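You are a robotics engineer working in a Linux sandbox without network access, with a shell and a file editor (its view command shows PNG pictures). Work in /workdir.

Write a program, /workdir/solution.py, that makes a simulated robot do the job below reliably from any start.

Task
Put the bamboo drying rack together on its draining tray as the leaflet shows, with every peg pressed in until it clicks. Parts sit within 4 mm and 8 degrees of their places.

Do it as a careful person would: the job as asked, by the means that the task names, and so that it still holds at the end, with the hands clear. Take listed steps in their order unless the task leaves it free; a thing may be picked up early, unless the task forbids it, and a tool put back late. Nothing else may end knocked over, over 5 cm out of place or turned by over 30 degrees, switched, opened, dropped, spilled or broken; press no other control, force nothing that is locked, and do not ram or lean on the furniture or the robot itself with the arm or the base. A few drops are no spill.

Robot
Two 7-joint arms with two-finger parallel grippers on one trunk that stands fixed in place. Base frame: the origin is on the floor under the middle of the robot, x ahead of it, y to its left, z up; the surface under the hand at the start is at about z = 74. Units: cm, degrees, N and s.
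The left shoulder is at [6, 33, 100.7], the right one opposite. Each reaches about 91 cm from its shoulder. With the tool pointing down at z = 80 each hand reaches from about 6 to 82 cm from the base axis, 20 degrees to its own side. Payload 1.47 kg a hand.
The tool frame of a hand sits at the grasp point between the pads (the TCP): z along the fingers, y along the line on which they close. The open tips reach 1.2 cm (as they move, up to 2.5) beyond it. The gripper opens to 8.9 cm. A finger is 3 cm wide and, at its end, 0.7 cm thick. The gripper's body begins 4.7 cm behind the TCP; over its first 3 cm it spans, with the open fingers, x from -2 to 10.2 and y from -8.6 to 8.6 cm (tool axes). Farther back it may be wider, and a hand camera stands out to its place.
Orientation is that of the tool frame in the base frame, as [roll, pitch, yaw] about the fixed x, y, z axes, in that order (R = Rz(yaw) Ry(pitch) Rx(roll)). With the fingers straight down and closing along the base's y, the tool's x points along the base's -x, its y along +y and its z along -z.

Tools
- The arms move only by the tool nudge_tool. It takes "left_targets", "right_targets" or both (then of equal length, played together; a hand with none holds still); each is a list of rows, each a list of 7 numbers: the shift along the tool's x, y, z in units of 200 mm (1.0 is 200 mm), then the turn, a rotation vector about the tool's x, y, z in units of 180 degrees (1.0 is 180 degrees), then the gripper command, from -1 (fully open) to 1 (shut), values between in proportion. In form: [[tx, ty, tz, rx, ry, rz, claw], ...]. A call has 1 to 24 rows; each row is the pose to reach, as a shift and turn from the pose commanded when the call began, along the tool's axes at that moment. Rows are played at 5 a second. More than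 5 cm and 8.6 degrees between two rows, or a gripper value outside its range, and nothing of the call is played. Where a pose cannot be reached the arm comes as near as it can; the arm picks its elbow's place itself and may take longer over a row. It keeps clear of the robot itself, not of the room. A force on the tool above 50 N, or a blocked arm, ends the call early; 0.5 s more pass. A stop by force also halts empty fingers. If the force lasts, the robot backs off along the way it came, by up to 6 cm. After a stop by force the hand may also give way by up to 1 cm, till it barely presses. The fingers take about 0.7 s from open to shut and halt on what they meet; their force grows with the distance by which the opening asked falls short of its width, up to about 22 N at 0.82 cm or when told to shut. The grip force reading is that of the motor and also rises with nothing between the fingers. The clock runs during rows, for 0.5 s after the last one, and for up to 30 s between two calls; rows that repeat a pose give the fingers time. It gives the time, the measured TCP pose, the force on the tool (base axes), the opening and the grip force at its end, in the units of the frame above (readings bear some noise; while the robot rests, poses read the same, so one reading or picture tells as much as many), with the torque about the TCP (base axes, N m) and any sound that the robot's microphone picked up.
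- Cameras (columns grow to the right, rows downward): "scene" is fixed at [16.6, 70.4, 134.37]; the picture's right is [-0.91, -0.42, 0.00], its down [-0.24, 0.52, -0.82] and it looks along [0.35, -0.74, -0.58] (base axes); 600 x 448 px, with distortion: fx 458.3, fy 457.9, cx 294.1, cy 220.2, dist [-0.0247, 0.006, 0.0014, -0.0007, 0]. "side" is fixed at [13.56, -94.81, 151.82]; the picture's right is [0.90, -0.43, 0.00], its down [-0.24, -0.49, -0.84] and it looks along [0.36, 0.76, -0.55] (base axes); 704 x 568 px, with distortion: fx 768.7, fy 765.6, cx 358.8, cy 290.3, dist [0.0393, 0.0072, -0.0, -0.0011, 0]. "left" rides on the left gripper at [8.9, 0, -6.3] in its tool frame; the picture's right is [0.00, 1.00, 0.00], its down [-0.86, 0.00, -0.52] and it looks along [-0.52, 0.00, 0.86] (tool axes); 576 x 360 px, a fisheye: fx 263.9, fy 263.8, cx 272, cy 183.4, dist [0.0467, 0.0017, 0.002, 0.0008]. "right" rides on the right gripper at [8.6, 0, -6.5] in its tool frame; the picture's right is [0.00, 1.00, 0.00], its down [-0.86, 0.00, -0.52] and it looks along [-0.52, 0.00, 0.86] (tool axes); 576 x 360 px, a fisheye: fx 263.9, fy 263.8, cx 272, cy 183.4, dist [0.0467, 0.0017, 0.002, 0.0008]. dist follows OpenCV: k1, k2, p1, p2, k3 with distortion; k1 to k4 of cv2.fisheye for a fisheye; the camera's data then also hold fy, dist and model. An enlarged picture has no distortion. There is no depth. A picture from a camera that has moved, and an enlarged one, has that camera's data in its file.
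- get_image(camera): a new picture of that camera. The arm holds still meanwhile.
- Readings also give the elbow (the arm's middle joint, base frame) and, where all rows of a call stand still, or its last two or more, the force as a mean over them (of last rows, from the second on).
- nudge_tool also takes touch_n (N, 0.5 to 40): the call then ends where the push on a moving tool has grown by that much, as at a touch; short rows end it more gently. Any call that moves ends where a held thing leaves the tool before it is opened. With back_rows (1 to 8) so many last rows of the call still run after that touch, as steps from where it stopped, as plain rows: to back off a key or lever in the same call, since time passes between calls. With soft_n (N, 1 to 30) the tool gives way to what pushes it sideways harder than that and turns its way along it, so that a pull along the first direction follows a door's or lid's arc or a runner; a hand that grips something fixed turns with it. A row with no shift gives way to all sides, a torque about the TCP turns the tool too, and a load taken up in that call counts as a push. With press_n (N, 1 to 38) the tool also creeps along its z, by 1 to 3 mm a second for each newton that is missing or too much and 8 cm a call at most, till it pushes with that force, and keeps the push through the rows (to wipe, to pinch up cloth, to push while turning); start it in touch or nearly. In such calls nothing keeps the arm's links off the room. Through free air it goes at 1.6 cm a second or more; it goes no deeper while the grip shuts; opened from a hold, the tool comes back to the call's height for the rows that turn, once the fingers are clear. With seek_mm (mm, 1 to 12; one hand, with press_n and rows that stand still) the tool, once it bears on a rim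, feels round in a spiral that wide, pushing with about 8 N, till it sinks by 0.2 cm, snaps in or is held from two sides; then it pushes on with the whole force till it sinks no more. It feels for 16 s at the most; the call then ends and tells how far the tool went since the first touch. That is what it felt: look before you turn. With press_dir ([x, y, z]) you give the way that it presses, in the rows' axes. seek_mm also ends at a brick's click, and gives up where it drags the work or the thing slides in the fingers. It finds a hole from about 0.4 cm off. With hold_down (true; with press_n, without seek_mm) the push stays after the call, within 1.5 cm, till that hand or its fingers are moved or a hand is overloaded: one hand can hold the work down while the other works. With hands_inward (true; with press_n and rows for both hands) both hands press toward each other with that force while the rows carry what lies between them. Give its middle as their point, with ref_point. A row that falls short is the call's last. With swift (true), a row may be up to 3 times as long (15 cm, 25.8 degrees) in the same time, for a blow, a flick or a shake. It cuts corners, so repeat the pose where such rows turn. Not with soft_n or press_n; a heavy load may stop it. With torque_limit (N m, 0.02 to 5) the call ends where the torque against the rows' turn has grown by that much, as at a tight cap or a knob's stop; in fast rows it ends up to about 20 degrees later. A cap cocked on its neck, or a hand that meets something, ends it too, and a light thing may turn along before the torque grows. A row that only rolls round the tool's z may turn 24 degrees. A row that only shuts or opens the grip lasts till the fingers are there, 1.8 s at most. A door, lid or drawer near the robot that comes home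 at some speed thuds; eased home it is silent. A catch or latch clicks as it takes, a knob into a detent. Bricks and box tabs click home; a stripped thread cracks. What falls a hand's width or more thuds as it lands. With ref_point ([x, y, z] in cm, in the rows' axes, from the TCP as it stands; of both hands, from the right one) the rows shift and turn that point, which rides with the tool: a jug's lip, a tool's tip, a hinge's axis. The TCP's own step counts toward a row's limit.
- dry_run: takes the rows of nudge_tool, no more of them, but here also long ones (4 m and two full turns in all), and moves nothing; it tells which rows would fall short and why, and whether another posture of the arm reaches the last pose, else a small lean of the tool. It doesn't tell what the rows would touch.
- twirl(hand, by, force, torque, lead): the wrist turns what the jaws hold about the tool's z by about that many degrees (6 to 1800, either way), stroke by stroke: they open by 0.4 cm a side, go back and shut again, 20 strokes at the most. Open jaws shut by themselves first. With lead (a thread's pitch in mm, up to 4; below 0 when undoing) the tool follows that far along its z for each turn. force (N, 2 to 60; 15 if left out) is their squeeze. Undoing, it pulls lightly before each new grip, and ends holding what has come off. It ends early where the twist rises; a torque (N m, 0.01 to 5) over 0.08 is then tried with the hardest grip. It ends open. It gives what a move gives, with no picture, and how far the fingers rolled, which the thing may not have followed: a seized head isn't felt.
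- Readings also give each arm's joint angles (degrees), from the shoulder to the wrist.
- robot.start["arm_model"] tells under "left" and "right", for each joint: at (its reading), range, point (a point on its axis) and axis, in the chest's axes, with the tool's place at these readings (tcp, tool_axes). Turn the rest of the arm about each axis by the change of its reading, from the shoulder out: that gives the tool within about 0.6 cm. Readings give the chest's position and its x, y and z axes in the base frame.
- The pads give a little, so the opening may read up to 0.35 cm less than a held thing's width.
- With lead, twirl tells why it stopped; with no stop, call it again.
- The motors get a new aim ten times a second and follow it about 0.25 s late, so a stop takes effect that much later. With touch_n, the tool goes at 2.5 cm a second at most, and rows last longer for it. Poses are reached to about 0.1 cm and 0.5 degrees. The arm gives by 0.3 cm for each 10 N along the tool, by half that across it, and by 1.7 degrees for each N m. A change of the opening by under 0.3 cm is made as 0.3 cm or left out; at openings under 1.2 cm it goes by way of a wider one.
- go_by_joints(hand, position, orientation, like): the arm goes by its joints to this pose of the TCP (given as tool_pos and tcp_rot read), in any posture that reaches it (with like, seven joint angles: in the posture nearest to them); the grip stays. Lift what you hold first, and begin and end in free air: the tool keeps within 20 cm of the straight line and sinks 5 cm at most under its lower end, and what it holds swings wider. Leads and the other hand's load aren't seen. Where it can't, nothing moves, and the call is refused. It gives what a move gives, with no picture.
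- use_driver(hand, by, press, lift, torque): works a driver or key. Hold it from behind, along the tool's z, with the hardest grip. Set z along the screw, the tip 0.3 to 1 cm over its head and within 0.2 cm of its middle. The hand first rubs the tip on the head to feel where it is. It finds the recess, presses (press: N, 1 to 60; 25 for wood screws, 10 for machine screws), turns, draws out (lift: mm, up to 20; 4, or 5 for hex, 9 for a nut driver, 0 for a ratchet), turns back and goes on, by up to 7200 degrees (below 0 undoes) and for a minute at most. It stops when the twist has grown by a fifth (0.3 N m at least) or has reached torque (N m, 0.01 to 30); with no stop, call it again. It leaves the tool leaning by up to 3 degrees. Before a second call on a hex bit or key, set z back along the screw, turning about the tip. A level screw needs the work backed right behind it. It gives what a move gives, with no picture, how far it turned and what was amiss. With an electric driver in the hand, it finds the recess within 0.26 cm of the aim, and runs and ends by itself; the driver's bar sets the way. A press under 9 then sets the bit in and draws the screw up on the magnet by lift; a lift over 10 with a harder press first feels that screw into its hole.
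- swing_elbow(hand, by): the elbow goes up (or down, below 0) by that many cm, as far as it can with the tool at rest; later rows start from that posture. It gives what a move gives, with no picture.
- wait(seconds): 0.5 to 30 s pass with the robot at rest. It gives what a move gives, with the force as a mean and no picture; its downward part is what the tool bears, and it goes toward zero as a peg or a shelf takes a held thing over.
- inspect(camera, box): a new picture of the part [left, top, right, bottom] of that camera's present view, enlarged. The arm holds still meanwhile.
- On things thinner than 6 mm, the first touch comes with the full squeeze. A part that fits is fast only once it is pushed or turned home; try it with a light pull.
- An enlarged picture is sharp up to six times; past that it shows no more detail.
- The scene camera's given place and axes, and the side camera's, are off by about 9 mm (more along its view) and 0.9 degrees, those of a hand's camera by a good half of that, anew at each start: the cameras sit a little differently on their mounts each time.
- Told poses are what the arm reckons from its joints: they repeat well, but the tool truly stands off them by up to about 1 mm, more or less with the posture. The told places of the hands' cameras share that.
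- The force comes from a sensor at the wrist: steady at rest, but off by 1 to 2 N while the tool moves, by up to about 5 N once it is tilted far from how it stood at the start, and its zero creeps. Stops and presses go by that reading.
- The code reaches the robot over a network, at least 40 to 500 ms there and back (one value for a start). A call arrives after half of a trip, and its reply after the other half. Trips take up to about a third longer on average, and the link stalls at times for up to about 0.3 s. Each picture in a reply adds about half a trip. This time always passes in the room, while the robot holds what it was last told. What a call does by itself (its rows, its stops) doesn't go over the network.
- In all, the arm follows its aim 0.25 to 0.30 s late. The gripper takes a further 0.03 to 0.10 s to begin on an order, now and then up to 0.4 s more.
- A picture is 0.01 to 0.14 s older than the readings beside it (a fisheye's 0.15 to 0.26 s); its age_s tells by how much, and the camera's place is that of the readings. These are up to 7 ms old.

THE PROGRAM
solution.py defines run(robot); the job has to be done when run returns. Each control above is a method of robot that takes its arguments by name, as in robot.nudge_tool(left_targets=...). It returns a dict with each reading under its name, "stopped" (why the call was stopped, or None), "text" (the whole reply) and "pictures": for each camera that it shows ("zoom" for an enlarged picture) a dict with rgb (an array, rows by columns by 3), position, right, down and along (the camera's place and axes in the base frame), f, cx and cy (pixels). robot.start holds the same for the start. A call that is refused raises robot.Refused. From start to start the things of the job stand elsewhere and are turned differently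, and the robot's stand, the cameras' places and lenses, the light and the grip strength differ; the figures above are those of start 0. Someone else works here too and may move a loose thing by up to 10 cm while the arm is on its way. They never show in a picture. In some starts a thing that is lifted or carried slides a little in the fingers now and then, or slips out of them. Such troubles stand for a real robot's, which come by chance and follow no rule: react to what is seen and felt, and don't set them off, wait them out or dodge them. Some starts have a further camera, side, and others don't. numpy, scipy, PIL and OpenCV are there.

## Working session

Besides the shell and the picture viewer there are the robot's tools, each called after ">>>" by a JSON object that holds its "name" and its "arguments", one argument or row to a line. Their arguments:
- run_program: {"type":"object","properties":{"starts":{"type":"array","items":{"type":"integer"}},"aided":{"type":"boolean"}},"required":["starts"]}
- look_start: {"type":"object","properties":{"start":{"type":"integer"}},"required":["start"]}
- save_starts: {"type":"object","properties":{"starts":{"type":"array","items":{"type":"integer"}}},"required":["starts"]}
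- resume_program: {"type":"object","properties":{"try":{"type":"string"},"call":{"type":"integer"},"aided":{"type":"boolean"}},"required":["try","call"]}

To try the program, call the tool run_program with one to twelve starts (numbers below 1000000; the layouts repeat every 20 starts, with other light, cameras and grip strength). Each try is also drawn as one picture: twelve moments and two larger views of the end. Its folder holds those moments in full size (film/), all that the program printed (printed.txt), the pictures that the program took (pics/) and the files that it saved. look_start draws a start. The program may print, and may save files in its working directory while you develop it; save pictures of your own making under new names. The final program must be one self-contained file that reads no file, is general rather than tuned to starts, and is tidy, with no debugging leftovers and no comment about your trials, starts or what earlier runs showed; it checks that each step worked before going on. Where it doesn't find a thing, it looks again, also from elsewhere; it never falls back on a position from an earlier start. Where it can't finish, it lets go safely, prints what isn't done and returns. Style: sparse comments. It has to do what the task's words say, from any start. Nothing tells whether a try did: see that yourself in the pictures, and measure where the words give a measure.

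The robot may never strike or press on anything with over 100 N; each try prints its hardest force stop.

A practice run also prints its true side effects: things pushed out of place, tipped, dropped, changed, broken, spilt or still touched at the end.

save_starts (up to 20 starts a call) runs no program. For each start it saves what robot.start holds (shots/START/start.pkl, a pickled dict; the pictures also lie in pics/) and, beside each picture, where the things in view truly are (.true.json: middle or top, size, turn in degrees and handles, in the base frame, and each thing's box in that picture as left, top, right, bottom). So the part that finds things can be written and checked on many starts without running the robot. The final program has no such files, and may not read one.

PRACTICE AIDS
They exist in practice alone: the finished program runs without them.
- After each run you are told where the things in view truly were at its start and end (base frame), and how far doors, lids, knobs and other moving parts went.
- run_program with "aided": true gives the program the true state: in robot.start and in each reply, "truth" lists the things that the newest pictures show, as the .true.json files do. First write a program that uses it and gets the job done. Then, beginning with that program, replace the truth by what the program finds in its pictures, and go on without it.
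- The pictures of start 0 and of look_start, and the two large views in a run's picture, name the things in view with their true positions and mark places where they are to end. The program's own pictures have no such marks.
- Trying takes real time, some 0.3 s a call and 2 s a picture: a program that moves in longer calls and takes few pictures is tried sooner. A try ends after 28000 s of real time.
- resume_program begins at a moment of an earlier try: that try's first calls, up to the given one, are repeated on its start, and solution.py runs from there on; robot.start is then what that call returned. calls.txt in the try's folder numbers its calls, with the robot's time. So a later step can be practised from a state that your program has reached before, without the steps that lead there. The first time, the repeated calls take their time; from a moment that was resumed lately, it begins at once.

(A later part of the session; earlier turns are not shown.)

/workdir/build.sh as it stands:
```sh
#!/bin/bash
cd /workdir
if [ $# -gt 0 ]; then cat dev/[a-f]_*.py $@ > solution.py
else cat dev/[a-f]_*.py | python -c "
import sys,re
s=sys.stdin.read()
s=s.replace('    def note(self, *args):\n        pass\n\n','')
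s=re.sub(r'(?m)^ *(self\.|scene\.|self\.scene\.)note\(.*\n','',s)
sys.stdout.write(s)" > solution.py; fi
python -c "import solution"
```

>>> {"name": "run_program", "arguments": {
  "starts": [2100,2117,3101,3104,3107,3109,3113,3118]
}}

```text
start 2100: the program ran to its end; ended at 764 s after 316 calls; force stops 0; side effects: none; picture: runs/039_start2100/film.png
truly, at the start (base frame, cm): notched rail middle [38.6, -1.6, 75.6], turned -85.0 degrees; notched rail middle [45.3, 3.5, 75.6], turned -81.0 degrees; drilled slat middle [40.7, 29.5, 75.0], turned -1.0 degrees; drilled slat middle [46.4, 27.9, 75.0], turned -4.0 degrees; drilled slat middle [52.5, 25.6, 75.0], turned 4.0 degrees; drilled slat middle [57.8, 26.6, 75.0], turned 2.0 degrees; cup shelf middle [69.3, 24.1, 74.8], turned -84.0 degrees; chopstick cup middle [76.6, -10.2, 79.0], turned -35.0 degrees; bamboo peg middle [49.9, -25.8, 79.1], turned -81.0 degrees; bamboo peg middle [50.6, -30.2, 79.1], turned -81.0 degrees; bamboo peg middle [54.2, -25.0, 79.1], turned -81.0 degrees; bamboo peg middle [55.0, -29.5, 79.1], turned -81.0 degrees; bamboo peg middle [58.6, -24.3, 79.1], turned -81.0 degrees; bamboo peg middle [59.3, -28.8, 79.1], turned -81.0 degrees; bamboo peg middle [62.9, -23.6, 79.1], turned -81.0 degrees; bamboo peg middle [63.7, -28.0, 79.1], turned -81.0 degrees
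truly, at the end (base frame, cm): notched rail middle [54.2, 1.5, 76.0], turned -90.0 degrees; notched rail middle [66.2, 1.5, 76.0], turned -90.0 degrees; drilled slat middle [60.1, -1.1, 77.2], turned -90.0 degrees; drilled slat middle [60.2, 3.3, 77.2], turned 90.0 degrees; drilled slat middle [60.2, 12.1, 77.2], turned 90.0 degrees; drilled slat middle [60.2, 7.6, 77.2], turned 90.0 degrees; cup shelf middle [60.2, -7.3, 77.0], turned -90.0 degrees; chopstick cup middle [60.3, -7.3, 79.4], turned -67.0 degrees; bamboo peg middle [57.2, 12.1, 81.5], turned 58.0 degrees; bamboo peg middle [63.2, 7.6, 81.5], turned -3.0 degrees; bamboo peg middle [63.1, -1.1, 81.6], turned -44.0 degrees; bamboo peg middle [57.1, -1.1, 81.5], turned -51.0 degrees; bamboo peg middle [63.2, 12.1, 81.5], turned -51.0 degrees; bamboo peg middle [57.2, 7.6, 81.5], turned -50.0 degrees; bamboo peg middle [63.2, 3.3, 81.5], turned -63.0 degrees; bamboo peg middle [57.2, 3.3, 81.5], turned -50.0 degrees
The rack is assembled.
real 1738s 2 troubles

start 2117: the program ran to its end; ended at 663 s after 283 calls; force stops 0; side effects: none; picture: runs/039_start2117/film.png
truly, at the start (base frame, cm): notched rail middle [39.0, -7.9, 75.6], turned -81.0 degrees; notched rail middle [31.7, -2.2, 75.6], turned 93.0 degrees; drilled slat middle [36.4, 20.5, 75.0], turned 1.0 degrees; drilled slat middle [40.8, 16.8, 75.0], turned 5.0 degrees; drilled slat middle [45.3, 21.3, 75.0], turned 2.0 degrees; drilled slat middle [50.4, 19.3, 75.0], turned 1.0 degrees; cup shelf middle [62.7, 21.5, 74.8], turned -88.0 degrees; chopstick cup middle [38.7, -39.5, 79.0], turned -57.0 degrees; bamboo peg middle [36.5, -28.0, 79.1], turned -90.0 degrees; bamboo peg middle [36.5, -32.5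, 79.1], turned -90.0 degrees; bamboo peg middle [40.9, -28.0, 79.1], turned -90.0 degrees; bamboo peg middle [40.9, -32.5, 79.1], turned -90.0 degrees; bamboo peg middle [45.3, -28.0, 79.1], turned -90.0 degrees; bamboo peg middle [45.3, -32.5, 79.1], turned -90.0 degrees; bamboo peg middle [49.7, -28.0, 79.1], turned -90.0 degrees; bamboo peg middle [49.7, -32.5, 79.1], turned -90.0 degrees
truly, at the end (base frame, cm): notched rail middle [61.2, -8.7, 76.0], turned -90.0 degrees; notched rail middle [49.2, -8.7, 76.0], turned -90.0 degrees; drilled slat middle [55.2, -2.5, 77.2], turned 90.0 degrees; drilled slat middle [55.2, 1.9, 77.2], turned 90.0 degrees; drilled slat middle [55.2, -6.9, 77.2], turned 90.0 degrees; drilled slat middle [55.2, -11.3, 77.2], turned 90.0 degrees; cup shelf middle [55.2, -17.5, 77.0], turned -90.0 degrees; chopstick cup middle [55.3, -17.5, 79.4], turned -27.0 degrees; bamboo peg middle [58.2, -6.9, 81.5], turned -72.0 degrees; bamboo peg middle [58.1, -11.3, 81.5], turned -73.0 degrees; bamboo peg middle [52.1, -11.3, 81.5], turned -72.0 degrees; bamboo peg middle [52.2, -6.9, 81.5], turned -60.0 degrees; bamboo peg middle [58.2, -2.5, 81.5], turned -60.0 degrees; bamboo peg middle [52.2, -2.5, 81.5], turned -60.0 degrees; bamboo peg middle [58.2, 1.9, 81.5], turned -60.0 degrees; bamboo peg middle [52.2, 2.0, 81.6], turned -59.0 degrees
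The rack is assembled.
real 1605s 0 troubles

start 3101: the program ran to its end; ended at 884 s after 346 calls; force stops 0; side effects: none; picture: runs/039_start3101/film.png
truly, at the start (base frame, cm): notched rail middle [35.1, -1.4, 75.6], turned -90.0 degrees; notched rail middle [41.0, -0.1, 75.6], turned -83.0 degrees; drilled slat middle [37.0, 26.7, 75.0], turned 1.0 degrees; drilled slat middle [41.6, 23.3, 75.0], turned 1.0 degrees; drilled slat middle [45.4, 31.1, 75.0], turned -3.0 degrees; drilled slat middle [52.3, 26.8, 75.0], turned -6.0 degrees; cup shelf middle [64.6, 27.4, 74.8], turned 42.0 degrees; chopstick cup middle [68.7, -4.5, 79.0], turned -94.0 degrees; bamboo peg middle [50.1, -17.0, 79.1], turned -120.0 degrees; bamboo peg middle [47.8, -20.9, 79.1], turned -120.0 degrees; bamboo peg middle [53.9, -19.3, 79.1], turned -120.0 degrees; bamboo peg middle [51.6, -23.1, 79.1], turned -120.0 degrees; bamboo peg middle [57.7, -21.5, 79.1], turned -120.0 degrees; bamboo peg middle [55.4, -25.4, 79.1], turned -120.0 degrees; bamboo peg middle [61.5, -23.7, 79.1], turned -120.0 degrees; bamboo peg middle [59.2, -27.6, 79.1], turned -120.0 degrees
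truly, at the end (base frame, cm): notched rail middle [61.2, 1.3, 76.0], turned -90.0 degrees; notched rail middle [49.2, 1.3, 76.0], turned -90.0 degrees; drilled slat middle [55.2, 11.9, 77.2], turned 90.0 degrees; drilled slat middle [55.1, 3.1, 77.2], turned 90.0 degrees; drilled slat middle [55.1, -1.3, 77.2], turned 90.0 degrees; drilled slat middle [55.1, 7.5, 77.2], turned -90.0 degrees; cup shelf middle [55.3, -7.5, 77.0], turned 90.0 degrees; chopstick cup middle [55.4, -7.5, 79.4], turned -100.0 degrees; bamboo peg middle [58.1, 7.5, 81.5], turned 30.0 degrees; bamboo peg middle [52.1, 7.4, 81.5], turned -91.0 degrees; bamboo peg middle [58.2, 11.9, 81.5], turned 16.0 degrees; bamboo peg middle [52.2, 11.9, 81.5], turned 40.0 degrees; bamboo peg middle [58.1, -1.3, 81.5], turned -103.0 degrees; bamboo peg middle [58.1, 3.1, 81.5], turned -89.0 degrees; bamboo peg middle [52.1, 3.0, 81.6], turned -90.0 degrees; bamboo peg middle [52.1, -1.3, 81.5], turned -90.0 degrees
The rack is assembled.
real 1987s 3 troubles

start 3104: the program ran to its end; ended at 593 s after 291 calls; force stops 0; side effects: none; picture: runs/039_start3104/film.png
truly, at the start (base frame, cm): notched rail middle [50.9, 6.2, 75.6], turned -84.0 degrees; notched rail middle [56.3, 8.4, 75.6], turned -86.0 degrees; drilled slat middle [50.4, 33.7, 75.0], turned 7.0 degrees; drilled slat middle [56.9, 35.2, 75.0], turned -10.0 degrees; drilled slat middle [62.9, 32.3, 75.0], turned -2.0 degrees; drilled slat middle [70.5, 31.3, 75.0], turned 6.0 degrees; cup shelf middle [78.8, 32.0, 74.8], turned 166.0 degrees; chopstick cup middle [81.3, -14.5, 79.0], turned -127.0 degrees; bamboo peg middle [57.2, -15.5, 79.1], turned -90.0 degrees; bamboo peg middle [57.2, -20.0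, 79.1], turned -90.0 degrees; bamboo peg middle [61.6, -15.5, 79.1], turned -90.0 degrees; bamboo peg middle [61.6, -20.0, 79.1], turned -90.0 degrees; bamboo peg middle [66.0, -15.5, 79.1], turned -90.0 degrees; bamboo peg middle [66.0, -20.0, 79.1], turned -90.0 degrees; bamboo peg middle [70.4, -15.5, 79.1], turned -90.0 degrees; bamboo peg middle [70.4, -20.0, 79.1], turned -90.0 degrees
truly, at the end (base frame, cm): notched rail middle [76.2, 6.3, 76.0], turned -90.0 degrees; notched rail middle [64.2, 6.3, 76.0], turned -90.0 degrees; drilled slat middle [70.1, 8.1, 77.2], turned 90.0 degrees; drilled slat middle [70.3, 16.9, 77.2], turned -90.0 degrees; drilled slat middle [70.1, 3.7, 77.2], turned -90.0 degrees; drilled slat middle [70.1, 12.5, 77.2], turned 90.0 degrees; cup shelf middle [70.2, -2.5, 77.0], turned 90.0 degrees; chopstick cup middle [70.2, -2.4, 79.4], turned -109.0 degrees; bamboo peg middle [73.3, 16.9, 81.5], turned -71.0 degrees; bamboo peg middle [67.1, 12.5, 81.5], turned -11.0 degrees; bamboo peg middle [67.3, 16.9, 81.5], turned -96.0 degrees; bamboo peg middle [73.1, 8.1, 81.5], turned -23.0 degrees; bamboo peg middle [73.1, 12.5, 81.6], turned -36.0 degrees; bamboo peg middle [73.1, 3.7, 81.5], turned -11.0 degrees; bamboo peg middle [67.1, 8.1, 81.6], turned -47.0 degrees; bamboo peg middle [67.1, 3.7, 81.5], turned -12.0 degrees
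The rack is assembled.
real 1406s 0 troubles

start 3107: the program ran to its end; ended at 683 s after 303 calls; force stops 0; side effects: none; picture: runs/039_start3107/film.png
truly, at the start (base frame, cm): notched rail middle [34.9, 0.6, 75.6], turned -86.0 degrees; notched rail middle [40.0, -0.3, 75.6], turned -88.0 degrees; drilled slat middle [34.7, 25.2, 75.0], turned 4.0 degrees; drilled slat middle [49.0, 27.0, 75.0], turned 0.0 degrees; drilled slat middle [69.6, 8.9, 75.0], turned -164.0 degrees; drilled slat middle [54.6, 27.9, 75.0], turned 2.0 degrees; cup shelf middle [66.3, 31.0, 74.8], turned 101.0 degrees; chopstick cup middle [69.8, -11.1, 79.0], turned 174.0 degrees; bamboo peg middle [40.2, -20.3, 79.1], turned -85.0 degrees; bamboo peg middle [40.6, -24.7, 79.1], turned -85.0 degrees; bamboo peg middle [44.6, -19.9, 79.1], turned -85.0 degrees; bamboo peg middle [45.0, -24.4, 79.1], turned -85.0 degrees; bamboo peg middle [49.0, -19.5, 79.1], turned -85.0 degrees; bamboo peg middle [49.4, -24.0, 79.1], turned -85.0 degrees; bamboo peg middle [53.4, -19.2, 79.1], turned -85.0 degrees; bamboo peg middle [53.7, -23.6, 79.1], turned -85.0 degrees
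truly, at the end (base frame, cm): notched rail middle [49.2, 1.3, 76.0], turned -90.0 degrees; notched rail middle [61.2, 1.3, 76.0], turned -90.0 degrees; drilled slat middle [55.2, 11.9, 77.2], turned 90.0 degrees; drilled slat middle [55.2, 3.2, 77.2], turned 90.0 degrees; drilled slat middle [55.2, -1.2, 77.2], turned -90.0 degrees; drilled slat middle [55.2, 7.6, 77.2], turned 90.0 degrees; cup shelf middle [55.3, -7.4, 77.0], turned 90.0 degrees; chopstick cup middle [55.4, -7.5, 79.4], turned -168.0 degrees; bamboo peg middle [58.2, -1.2, 81.5], turned -67.0 degrees; bamboo peg middle [52.2, -1.2, 81.5], turned -67.0 degrees; bamboo peg middle [58.2, 3.2, 81.5], turned -67.0 degrees; bamboo peg middle [52.2, 3.2, 81.5], turned -67.0 degrees; bamboo peg middle [58.2, 7.6, 81.5], turned 77.0 degrees; bamboo peg middle [52.2, 7.6, 81.5], turned -55.0 degrees; bamboo peg middle [58.2, 11.9, 81.5], turned 40.0 degrees; bamboo peg middle [52.2, 11.9, 81.5], turned 77.0 degrees
The rack is assembled.
real 1601s 1 troubles

start 3109: the program ran to its end; ended at 694 s after 296 calls; force stops 0; side effects: none; picture: runs/039_start3109/film.png
truly, at the start (base frame, cm): notched rail middle [44.2, -6.2, 75.6], turned -93.0 degrees; notched rail middle [51.5, -3.5, 75.6], turned -88.0 degrees; drilled slat middle [44.3, 19.5, 75.0], turned 12.0 degrees; drilled slat middle [51.2, 24.7, 75.0], turned 12.0 degrees; drilled slat middle [56.9, 21.5, 75.0], turned -1.0 degrees; drilled slat middle [63.3, 22.1, 75.0], turned 3.0 degrees; cup shelf middle [71.9, 23.4, 74.8], turned 4.0 degrees; chopstick cup middle [62.9, -35.0, 79.0], turned 116.0 degrees; bamboo peg middle [46.5, -23.0, 79.1], turned -90.0 degrees; bamboo peg middle [46.5, -27.5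, 79.1], turned -90.0 degrees; bamboo peg middle [50.9, -23.0, 79.1], turned -90.0 degrees; bamboo peg middle [50.9, -27.5, 79.1], turned -90.0 degrees; bamboo peg middle [55.3, -23.0, 79.1], turned -90.0 degrees; bamboo peg middle [55.3, -27.5, 79.1], turned -90.0 degrees; bamboo peg middle [59.7, -23.0, 79.1], turned -90.0 degrees; bamboo peg middle [59.7, -27.5, 79.1], turned -90.0 degrees
truly, at the end (base frame, cm): notched rail middle [71.2, -3.6, 76.0], turned -90.0 degrees; notched rail middle [59.2, -3.6, 76.0], turned -90.0 degrees; drilled slat middle [65.2, 7.0, 77.2], turned 90.0 degrees; drilled slat middle [65.2, -6.2, 77.2], turned 90.0 degrees; drilled slat middle [65.2, -1.8, 77.2], turned 90.0 degrees; drilled slat middle [65.2, 2.6, 77.2], turned 90.0 degrees; cup shelf middle [65.2, -12.4, 77.0], turned 90.0 degrees; chopstick cup middle [65.3, -12.5, 79.4], turned 134.0 degrees; bamboo peg middle [62.2, -1.8, 81.5], turned -71.0 degrees; bamboo peg middle [68.2, -6.2, 81.5], turned -63.0 degrees; bamboo peg middle [68.2, 2.6, 81.5], turned -11.0 degrees; bamboo peg middle [62.2, 2.6, 81.5], turned -71.0 degrees; bamboo peg middle [68.2, -1.8, 81.5], turned -46.0 degrees; bamboo peg middle [62.2, -6.2, 81.5], turned -72.0 degrees; bamboo peg middle [68.2, 7.0, 81.5], turned -48.0 degrees; bamboo peg middle [62.2, 7.0, 81.5], turned -36.0 degrees
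The rack is assembled.
real 1550s 1 troubles

start 3113: the program ran to its end; ended at 670 s after 313 calls; force stops 0; side effects: none; picture: runs/039_start3113/film.png
truly, at the start (base frame, cm): notched rail middle [44.8, -3.8, 75.6], turned -93.0 degrees; notched rail middle [52.9, -2.6, 75.6], turned -90.0 degrees; drilled slat middle [44.0, 20.7, 75.0], turned -6.0 degrees; drilled slat middle [49.1, 20.6, 75.0], turned 0.0 degrees; drilled slat middle [78.3, 13.7, 75.0], turned -3.0 degrees; drilled slat middle [59.6, 27.7, 75.0], turned -142.0 degrees; cup shelf middle [70.9, 29.2, 74.8], turned 0.0 degrees; chopstick cup middle [73.4, -19.0, 79.0], turned 25.0 degrees; bamboo peg middle [46.8, -21.3, 79.1], turned -95.0 degrees; bamboo peg middle [46.4, -25.8, 79.1], turned -95.0 degrees; bamboo peg middle [51.2, -21.7, 79.1], turned -95.0 degrees; bamboo peg middle [50.8, -26.2, 79.1], turned -95.0 degrees; bamboo peg middle [55.6, -22.1, 79.1], turned -95.0 degrees; bamboo peg middle [55.2, -26.6, 79.1], turned -95.0 degrees; bamboo peg middle [60.0, -22.5, 79.1], turned -95.0 degrees; bamboo peg middle [59.6, -27.0, 79.1], turned -95.0 degrees
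truly, at the end (base frame, cm): notched rail middle [71.2, 1.4, 76.0], turned -90.0 degrees; notched rail middle [59.2, 1.4, 76.0], turned -90.0 degrees; drilled slat middle [65.1, 3.1, 77.2], turned 90.0 degrees; drilled slat middle [65.2, 7.6, 77.2], turned 90.0 degrees; drilled slat middle [65.2, -1.2, 77.2], turned 90.0 degrees; drilled slat middle [65.1, 12.0, 77.2], turned -90.0 degrees; cup shelf middle [65.2, -7.5, 77.0], turned 90.0 degrees; chopstick cup middle [65.4, -7.4, 79.4], turned 20.0 degrees; bamboo peg middle [68.1, 3.1, 81.5], turned -65.0 degrees; bamboo peg middle [62.1, 3.1, 81.5], turned -77.0 degrees; bamboo peg middle [62.1, 12.0, 81.5], turned -65.0 degrees; bamboo peg middle [68.3, -1.2, 81.5], turned -43.0 degrees; bamboo peg middle [68.2, 7.6, 81.5], turned -30.0 degrees; bamboo peg middle [62.2, 7.6, 81.5], turned -42.0 degrees; bamboo peg middle [68.1, 12.0, 81.6], turned -67.0 degrees; bamboo peg middle [62.2, -1.2, 81.5], turned -65.0 degrees
The rack is assembled.
real 1525s 1 troubles

start 3118: the program ran to its end; ended at 732 s after 340 calls; force stops 0; side effects: none; picture: runs/039_start3118/film.png
truly, at the start (base frame, cm): notched rail middle [49.4, -13.3, 75.6], turned -92.0 degrees; notched rail middle [55.1, -9.9, 75.6], turned -82.0 degrees; drilled slat middle [48.1, 21.4, 75.0], turned -4.0 degrees; drilled slat middle [54.0, 19.7, 75.0], turned 2.0 degrees; drilled slat middle [61.2, 17.7, 75.0], turned -8.0 degrees; drilled slat middle [68.2, 17.8, 75.0], turned 169.0 degrees; cup shelf middle [77.7, 17.2, 74.8], turned 12.0 degrees; chopstick cup middle [76.9, -32.3, 79.0], turned 138.0 degrees; bamboo peg middle [51.9, -30.2, 79.1], turned -90.0 degrees; bamboo peg middle [51.8,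 -34.7, 79.1], turned -90.0 degrees; bamboo peg middle [56.3, -30.2, 79.1], turned -90.0 degrees; bamboo peg middle [56.2, -34.7, 79.1], turned -90.0 degrees; bamboo peg middle [60.7, -30.2, 79.1], turned -90.0 degrees; bamboo peg middle [60.6, -34.7, 79.1], turned -90.0 degrees; bamboo peg middle [65.1, -30.3, 79.1], turned -90.0 degrees; bamboo peg middle [65.0, -34.8, 79.1], turned -90.0 degrees
truly, at the end (base frame, cm): notched rail middle [76.2, -8.7, 76.0], turned -90.0 degrees; notched rail middle [64.2, -8.8, 76.0], turned -90.0 degrees; drilled slat middle [70.3, -2.5, 77.2], turned 90.0 degrees; drilled slat middle [70.2, 1.8, 77.2], turned 90.0 degrees; drilled slat middle [70.2, -7.0, 77.2], turned 90.0 degrees; drilled slat middle [70.3, -11.4, 77.2], turned -90.0 degrees; cup shelf middle [70.2, -17.5, 77.0], turned 90.0 degrees; chopstick cup middle [70.3, -17.4, 79.4], turned 96.0 degrees; bamboo peg middle [73.2, -11.4, 81.5], turned -12.0 degrees; bamboo peg middle [67.3, -11.4, 81.5], turned 3.0 degrees; bamboo peg middle [67.3, -2.5, 81.5], turned -60.0 degrees; bamboo peg middle [67.2, -7.0, 81.5], turned -72.0 degrees; bamboo peg middle [67.2, 1.8, 81.5], turned -12.0 degrees; bamboo peg middle [73.2, -7.0, 81.5], turned -60.0 degrees; bamboo peg middle [73.2, 1.9, 81.5], turned -24.0 degrees; bamboo peg middle [73.3, -2.5, 81.5], turned -48.0 degrees
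The rack is assembled.
real 1677s 1 troubles
```

```bash
cd /workdir; for r in runs/039_start*; do echo "== $r"; grep -n -i "trouble\|lose " $r/log.txt | cut -c1-160; done
```

```text
== runs/039_start2100
123:   lose slat [52.57, 25.61, 75.0]
124:TROUBLE in take: the fingers met something
172:   lose slat [43.71, 26.87, 80.63]
173:TROUBLE in travel: the part slipped out
== runs/039_start2117
== runs/039_start3101
169:   lose slat [52.18, 25.63, 80.65]
170:TROUBLE in travel: the part slipped out
267:   lose slat [45.41, 30.99, 75.0]
268:TROUBLE in take: the fingers did not close on the part
296:   lose slat [53.26, 21.26, 80.54]
297:TROUBLE in travel: the part slipped out
== runs/039_start3104
== runs/039_start3107
167:   lose slat [48.94, 27.1, 75.0]
168:TROUBLE in pick: the part is not in the fingers as it should be
== runs/039_start3109
169:   lose slat [53.17, 21.59, 80.57]
170:TROUBLE in travel: the part slipped out
== runs/039_start3113
171:   lose slat [49.15, 20.56, 75.0]
172:TROUBLE in pick: the part is not in the fingers as it should be
== runs/039_start3118
569:   lose peg [60.95, -20.67, 84.43]
570:TROUBLE in travel: the part slipped out
```

View /workdir/runs/039_start3101/film.png

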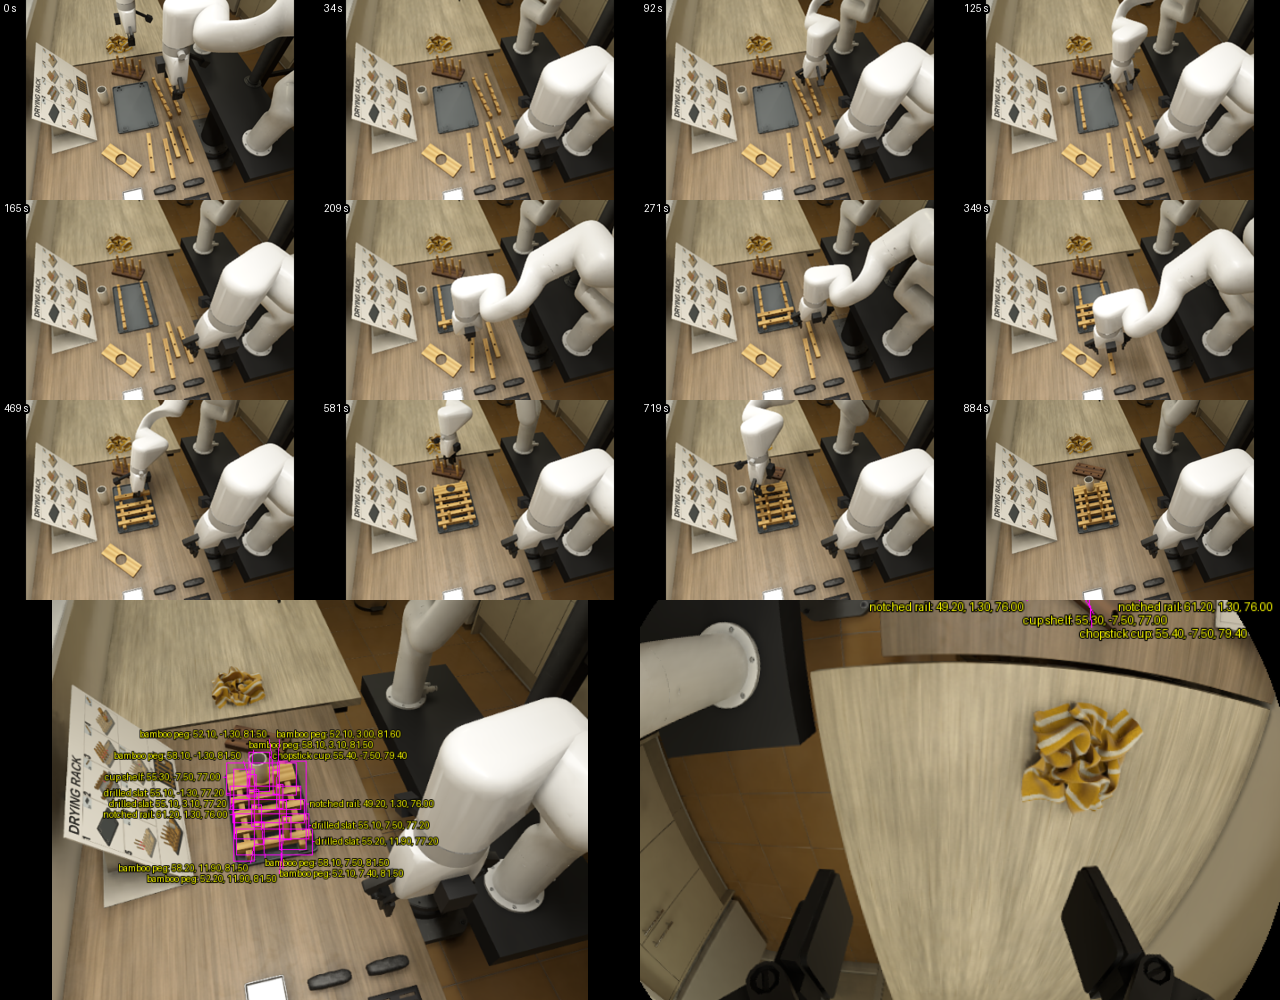

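```bash
cd /workdir; export OMP_NUM_THREADS=1; ./build.sh; python tmp/lint.py; cp solution.py tmp/final_v3.py; wc -l solution.py; grep -n "note(\|print(\|open(\|pickle\|truth\|sleep" solution.py; sed -n 1,356p solution.py
```

```text
unused def run
unused local shown {'ups'}
[]
['print("Stopped:", trouble)', 'print("Not done: " + ", ".join(undone) if undone else "The rack is assembled.")']
2017 solution.py
2011:        print("Stopped:", trouble)
2017:    print("Not done: " + ", ".join(undone) if undone else "The rack is assembled.")
"""Assembles the bamboo drying rack: rails, slats, shelf, pegs, cup. Units: cm, degrees, N."""
import collections
import contextlib
import functools
import itertools

import cv2
import numpy as np
from scipy.ndimage import uniform_filter
from scipy.spatial.transform import Rotation

UP = np.array([0.0, 0.0, 1.0])
DOWN_TOOL = np.diag([-1.0, 1.0, -1.0, 1.0])


class Trouble(Exception):
    """A step that did not work out and may be tried anew."""


def unit(v):
    v = np.asarray(v, float)
    return v / np.maximum(np.linalg.norm(v, axis=-1, keepdims=True), 1e-9)


def frame(position=(0, 0, 0), rotvec=(0, 0, 0)):
    T = np.eye(4)
    T[:3, :3] = cv2.Rodrigues(np.radians(np.asarray(rotvec, float)))[0]
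    T[:3, 3] = position
    return T


def flat(x, y, z, yaw=0.0):
    return frame((x, y, z), (0, 0, yaw))


def inv(T):
    out = np.eye(4)
    out[:3, :3] = T[:3, :3].T
    out[:3, 3] = -T[:3, :3].T @ T[:3, 3]
    return out


def apply(T, points):
    return np.asarray(points, float) @ T[:3, :3].T + T[:3, 3]


def shifted(T, by):
    out = T.copy()
    out[:3, 3] += by
    return out


def raised(T, dz):
    return shifted(T, UP * dz)


def at_height(T, z):
    return raised(T, z - T[2, 3])


def rotvec_of(T):
    return Rotation.from_matrix(T[:3, :3]).as_rotvec(degrees=True)


def heading_of(way):
    return np.degrees(np.arctan2(way[1], way[0]))


def yaw_of(T):
    return heading_of(T[:, 0])


def wrap(angle):
    return (angle + 180) % 360 - 180


def angle_between(a, b):
    return np.degrees(np.arccos(np.clip(unit(a) @ unit(b), -1, 1)))


def swing(a, b):
    """Rotation vector of the shortest turn from direction a to direction b."""
    return unit(np.cross(a, b)) * angle_between(a, b)


def swung(T, axis, position):
    """The pose at that position, turned the shortest way till its z lies along the axis."""
    out = frame(rotvec=swing(T[:3, 2], axis)) @ T
    out[:3, 3] = position
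    return out


def gap(A, B):
    return np.linalg.norm(A[:3, 3] - B[:3, 3]), np.linalg.norm(rotvec_of(inv(A) @ B))


# ---------------------------------------------------------------- the kit

TABLE = 74.0
SHINE, COOL, WHITE, YELLOW = range(4)  # the picture channels in which an edge shows best
FLOOR = 0.4  # the tray's floor above the table
RAIL_Y = 6.0
NOTCH_X = (-10.6, -6.2, -1.8, 2.6)
SHELF_X = 8.8
HOLE_X = 3.0
TENON = 1.0


def box(x, y, z):
    return np.array([sorted(x), sorted(y), sorted(z)], float).T


def box_points(boxes, step):
    """Points all over the faces of the boxes."""
    out = []
    for lo, hi in boxes:
        axes = [np.linspace(a, b, int(np.ceil((b - a) / step)) + 1) for a, b in zip(lo, hi)]
        grid = np.stack(np.meshgrid(*axes, indexing="ij"), -1).reshape(-1, 3)
        out.append(grid[((grid == lo) | (grid == hi)).any(1)])
    return np.vstack(out)


EDGE = np.dtype([(name, float, 3) for name in ("point", "tangent", "out", "face", "beyond")] + [("channel", int)])


def line_edge(a, b, out, face, channel=SHINE, step=0.5):
    """Samples along the edge of a face; `out` is the way out of that face."""
    a, b = np.array(a, float), np.array(b, float)
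    length = np.linalg.norm(b - a)
    along = np.linspace(0.2, length - 0.2, max(4, int(length / step)))
    return [(a + unit(b - a) * t, unit(b - a), out, face, out, channel) for t in along]


def ring_edge(x, z, radius, outward, face_z, channel=SHINE):
    angles = np.linspace(0, 2 * np.pi, 2 * int(5 + 6 * radius), endpoint=False)
    return [(r * radius + (x, 0, z), np.cross(UP, r), outward * r, face_z * UP, outward * r, channel)
            for r in np.c_[np.cos(angles), np.sin(angles), 0 * angles]]


def silhouette(edges):
    """The same edges, for where only one of their two faces is seen."""
    return [(point, tangent, unit(np.add(face, beyond)), face, beyond, YELLOW)
            for point, tangent, _, face, beyond, _ in edges]


class Shape:
    """Boxes for hiding and clearance, points well inside, and edges to match in pictures."""
    round = bamboo = False
    hides = False  # whether it stands tall enough to hide parts
    steep = 0.15  # how squarely a face has to look at the camera

    def __init__(self, name, size, boxes, edges=(), core=(), step=0.6):
        self.name, self.size = name, np.array(size, float)
        self.boxes = np.array(boxes)
        self.edges = np.array(list(edges), EDGE)
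        self.core = np.array(core, float)
        self.skin = box_points(self.boxes, step)

    def shown(self, edges, eyes, ups):
        """For each eye and upward direction in the shape's frame: which edges show."""
        rays = unit(eyes[:, None] - edges["point"])
        face, beyond = (rays * edges["face"]).sum(2), (rays * edges["beyond"]).sum(2)
        lit = (edges["channel"] != SHINE) | (ups @ edges["face"].T > 0.6)
        return np.where(edges["channel"] == YELLOW, face * beyond < 0, (face > self.steep) & lit)

    def outline(self, pose, eye):
        return self.edges[self.shown(self.edges, apply(inv(pose), [eye]), pose[2:3, :3])[0]]


class Bar(Shape):
    """A bar along x, with notches (middle, width) cut into its top or, at a depth below 0, its underside."""
    bamboo = hides = True

    def __init__(self, name, size, notches, depth, holes=(), hole_radius=0.0):
        hx, hy, hz = np.array(size) / 2
        s = np.sign(depth)
        cuts = [-hx] + [x + k * w / 2 for x, w in notches for k in (-1, 1)] + [hx]
        floor = s * hz - depth
        boxes = [box((-hx, hx), (-hy, hy), (-s * hz, floor))]
        corners = []  # the two ends of an edge and the two faces that meet there
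        for k in (-1, 1):
            corners += [((-hx, k * hy, -s * hz), (hx, k * hy, -s * hz), (0, k, 0), (0, 0, -s)),
                        ((k * hx, -hy, -s * hz), (k * hx, hy, -s * hz), (k, 0, 0), (0, 0, -s))]
        for i, (a, b) in enumerate(zip(cuts, cuts[1:])):
            z = floor if i % 2 else s * hz
            corners += [((a, k * hy, z), (b, k * hy, z), (0, k, 0), (0, 0, s)) for k in (-1, 1)]
            if i % 2:
                continue
            boxes.append(box((a, b), (-hy, hy), (floor, z)))
            for x, k in ((a, -1), (b, 1)):
                foot, chamfer = (floor, 0.05 * (depth > 0)) if abs(x) < hx else (-z, 0)
                corners.append(((x - k * chamfer, -hy, z), (x - k * chamfer, hy, z), (k, 0, 0), (0, 0, s)))
                if abs(z - foot) > 0.5:
                    corners += [((x, j * hy, foot), (x, j * hy, z), (k, 0, 0), (0, j, 0)) for j in (-1, 1)]
        edges = []
        for a, b, one, other in corners:
            step = 0.5 if a[0] != b[0] else 0.25
            line = line_edge(a, b, one, other, step=step)
            edges += line + line_edge(a, b, other, one, step=step) + silhouette(line)
        for x, k in itertools.product(holes, (-1, 1)):
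            edges += ring_edge(x, k * hz, hole_radius, -1, k)
        along = np.array([0.9, -0.9, 0.45, -0.45, 0.7, -0.7, 0.2, -0.2]) * hx
        core = [(x, 0, 0) for x in along if hole_radius < 1 or abs(x) > 3]
        super().__init__(name, size, boxes, edges, core)
        self.period = 360 if depth > 0 else 180


class Rod(Shape):
    """A round thing along z. Its edges are given in a frame whose x points at the eye."""
    round = hides = True
    period = 360

    def __init__(self, name, steps, edges, core=()):
        boxes = [box((-radius * a, radius * a), (-radius * b, radius * b), span)
                 for radius, span in steps for a, b in ((0.95, 0.4), (0.4, 0.95), (0.72, 0.72))]
        radius, (_, top) = steps[0]
        super().__init__(name, (2 * radius, 2 * radius, 2 * top), boxes, edges, core)


def flanks(radius, low, high, channel):
    return [(point, tangent, out, (1, 0, 0), (-1, 0, 0), channel) for k in (-1, 1)
            for point, tangent, out, *_ in line_edge((0, k * radius, low), (0, k * radius, high), (0, k, 0), UP, step=0.3)]


class Peg(Rod):
    bamboo = True
    steep = 0.7

    def __init__(self, radius=0.64, half=4.25, tenon_radius=0.4):
        shoulder = TENON - half
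        edges = flanks(radius, shoulder, half - 0.2, YELLOW) + flanks(tenon_radius, -half, shoulder, YELLOW)
        edges += ring_edge(0, half - 0.05, radius - 0.04, 1, 1) + silhouette(ring_edge(0, half - 0.05, radius, 1, 1))
        edges += silhouette(ring_edge(0, shoulder, radius, 1, -1) + ring_edge(0, -half, tenon_radius - 0.1, 1, -1))
        core = [(0, 0, z) for z in (3.4, -2.7, 1.2, -1.2, 2.3)]
        super().__init__("peg", [(radius, (shoulder, half)), (tenon_radius, (-half, shoulder))], edges, core)


class Cup(Rod):
    def __init__(self, radius=2.2, half=5.0):
        edges = ring_edge(0, half, radius, 1, 1, WHITE) + ring_edge(0, half, radius - 0.3, -1, 1, WHITE)
        edges += flanks(radius, -half, half, WHITE)
        edges += [(point, tangent, end, out, end, WHITE)
                  for k in (-1, 1) for point, tangent, out, end, *_ in ring_edge(0, k * half, radius, 1, k)]
        core = [(x, y, z) for x, y in ((0, 1.5), (0, -1.5), (1.5, 0), (-1.5, 0)) for z in (4, -4)]
        super().__init__("cup", [(radius, (-half, half))], edges, core)

    def shown(self, edges, eyes, ups):
        """Only what faces up is white; an upright face takes on the table's colour."""
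        return super().shown(edges, eyes, ups) & (ups @ edges["face"].T > 0.5)


class Leaflet(Shape):
    """The card that stands behind the tray, from the middle of its lower edge, with y up its face."""
    hides = True

    def __init__(self, half=21.0, height=30.0):
        edges = line_edge((-half, 0, 0), (half, 0, 0), (0, -1, 0), UP, WHITE, 1.0)
        for k in (-1, 1):
            edges += line_edge((k * half, 0, 0), (k * half, 10, 0), (k, 0, 0), UP, WHITE)
        super().__init__("leaflet", (2 * half, height, 1), [box((-half, half), (0, height), (-1, 0))], edges, step=2.0)


class Tray(Shape):
    """The tray, from the middle of its underside, with x along the rails."""
    period = 180

    def __init__(self, hx=14.036, hy=9.518, rim=1.40, wall=1.52, inner=0.796, outer=1.107, end=13.126, bead=0.175):
        boxes = [box((-13.8, 13.8), (-9.3, 9.3), (0, FLOOR))]
        edges = []
        x, y, z = hx - bead, hy - bead, rim - bead
        for k in (-1, 1):
            boxes += [box((-13.7, 13.7), (k * 9.25, k * 9.45), (0, z)), box((k * 13.75, k * 13.95), (-9.2, 9.2), (0, z))]
            edges += line_edge((-12.6, k * y, z), (12.6, k * y, z), (0, k, 0), UP, COOL)
            edges += line_edge((k * x, -8.1, z), (k * x, 8.1, z), (k, 0, 0), UP, COOL)
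            for c in (-RAIL_Y, RAIL_Y):
                boxes.append(box((k * end, k * 13.5), (c - outer, c + outer), (0, wall)))
                edges += line_edge((k * end, c - 0.7, wall), (k * end, c + 0.7, wall), (-k, 0, 0), UP, WHITE)
                for j in (-1, 1):
                    boxes.append(box((k * 11, k * end), (c + j * inner, c + j * outer), (0, wall)))
                    for d, out in ((inner, -j), (outer, j)):
                        edges += line_edge((k * 11.1, c + j * d, wall), (k * 12.9, c + j * d, wall),
                                           (0, out, 0), UP, WHITE, step=0.3)
        core = [(x, y, 0) for x in (12.3, -12.3, 6, -6) for y in (8, -8, 0)]
        super().__init__("tray", (28, 19, rim), boxes, edges, core)
        self.bead = bead

    def shown(self, edges, eyes, ups):
        toward = (unit(eyes[:, None] - edges["point"]) * edges["out"]).sum(2)
        return np.where(edges["channel"] == COOL, toward < 0.15, toward > 0.08)

    def outline(self, pose, eye):
        edges = super().outline(pose, eye)
        side = unit(np.cross(edges["tangent"], edges["point"] - apply(inv(pose), eye)))
        side *= np.sign((side * (edges["out"] + UP)).sum(1))[:, None]
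        edges["point"] += self.bead * side * (edges["channel"] == COOL)[:, None]
        return edges


TRAY = Tray()
RAIL = Bar("rail", (26, 1.4, 3.2), [(x, 1.92) for x in NOTCH_X] + [(SHELF_X, 5.76)], 1.0)
SLAT = Bar("slat", (17, 1.8, 2.0), [(-RAIL_Y, 1.56), (RAIL_Y, 1.56)], -0.4, (-HOLE_X, HOLE_X), 0.43)
SHELF = Bar("shelf", (17, 5.6, 1.6), [(-RAIL_Y, 1.56), (RAIL_Y, 1.56)], -0.4, (0,), 2.32)
PEG = Peg()
CUP = Cup()
LEAFLET = Leaflet()
BLOCK = Shape("peg block", (17.4, 8, 1.8), [box((-8.7, 8.7), (-4, 4), (-0.9, 0.9))],
              [(point + (0, y, 0), *rest) for x in (-6.6, -2.2, 2.2, 6.6) for y in (-2.25, 2.25)
               for point, *rest in ring_edge(x, 0.9, 0.45, -1, 1)])


class Thing:
    def __init__(self, shape, pose):
        self.shape, self.pose = shape, pose
        self.offset = None  # its pose in the tool's frame while it is held
        self.origin = pose  # where it was last picked up
        self.share = None  # how well the last picture bore it out, if that showed it
        self.failures = collections.Counter()  # by arm

    @property
    def place(self):
        return self.pose[:3, 3]


def tip_reach(width):
    """How far the fingertips stand beyond the TCP; they swing on links 5.5 cm long."""
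    return np.sqrt(5.5 ** 2 - ((width - 2) / 2) ** 2) - 3.02


def finger_boxes(width):
    e, w = tip_reach(width), width / 2
    out = []
    for k in (-1, 1):
        out += [box((-1.55, 1.55), (k * w, k * (w + 0.7)), (e - 4.0, e)),
                box((-1.0, 1.0), (k * w, k * (w + 1.35)), (e - 4.0, e - 0.7)),
                box((-1.3, 1.3), (k * w, k * (w + 2.0)), (e - 5.4, e - 4.0)),
                box((-1.5, 1.5), (k * min(w + 0.3, 1.5), k * (w + 3.4)), (-7.0, e - 5.4))]
    return np.array(out)


BODY_BOXES = np.array([box((-2.3, 2.3), (-6.2, 6.2), (-7.7, -4.7)), box((-5.8, 3.8), (-5.2, 5.2), (-14, -7.7)),
                       box((-5, 5), (-5, 5), (-30, -14)), box((6.5, 11), (-2.2, 2.2), (-9.8, -4.9)),
                       box((3, 8), (-1, 1), (-13, -7.7))])


def hand_boxes(width):
    """The whole hand, with a margin round its body."""
    return np.vstack([finger_boxes(width), BODY_BOXES + [[-0.6], [0.6]]])


class Hand(Shape):
    hides = True

    def __init__(self, width):
        super().__init__("hand", (0, 0, 0), np.vstack([finger_boxes(width), BODY_BOXES]), step=0.8)
```

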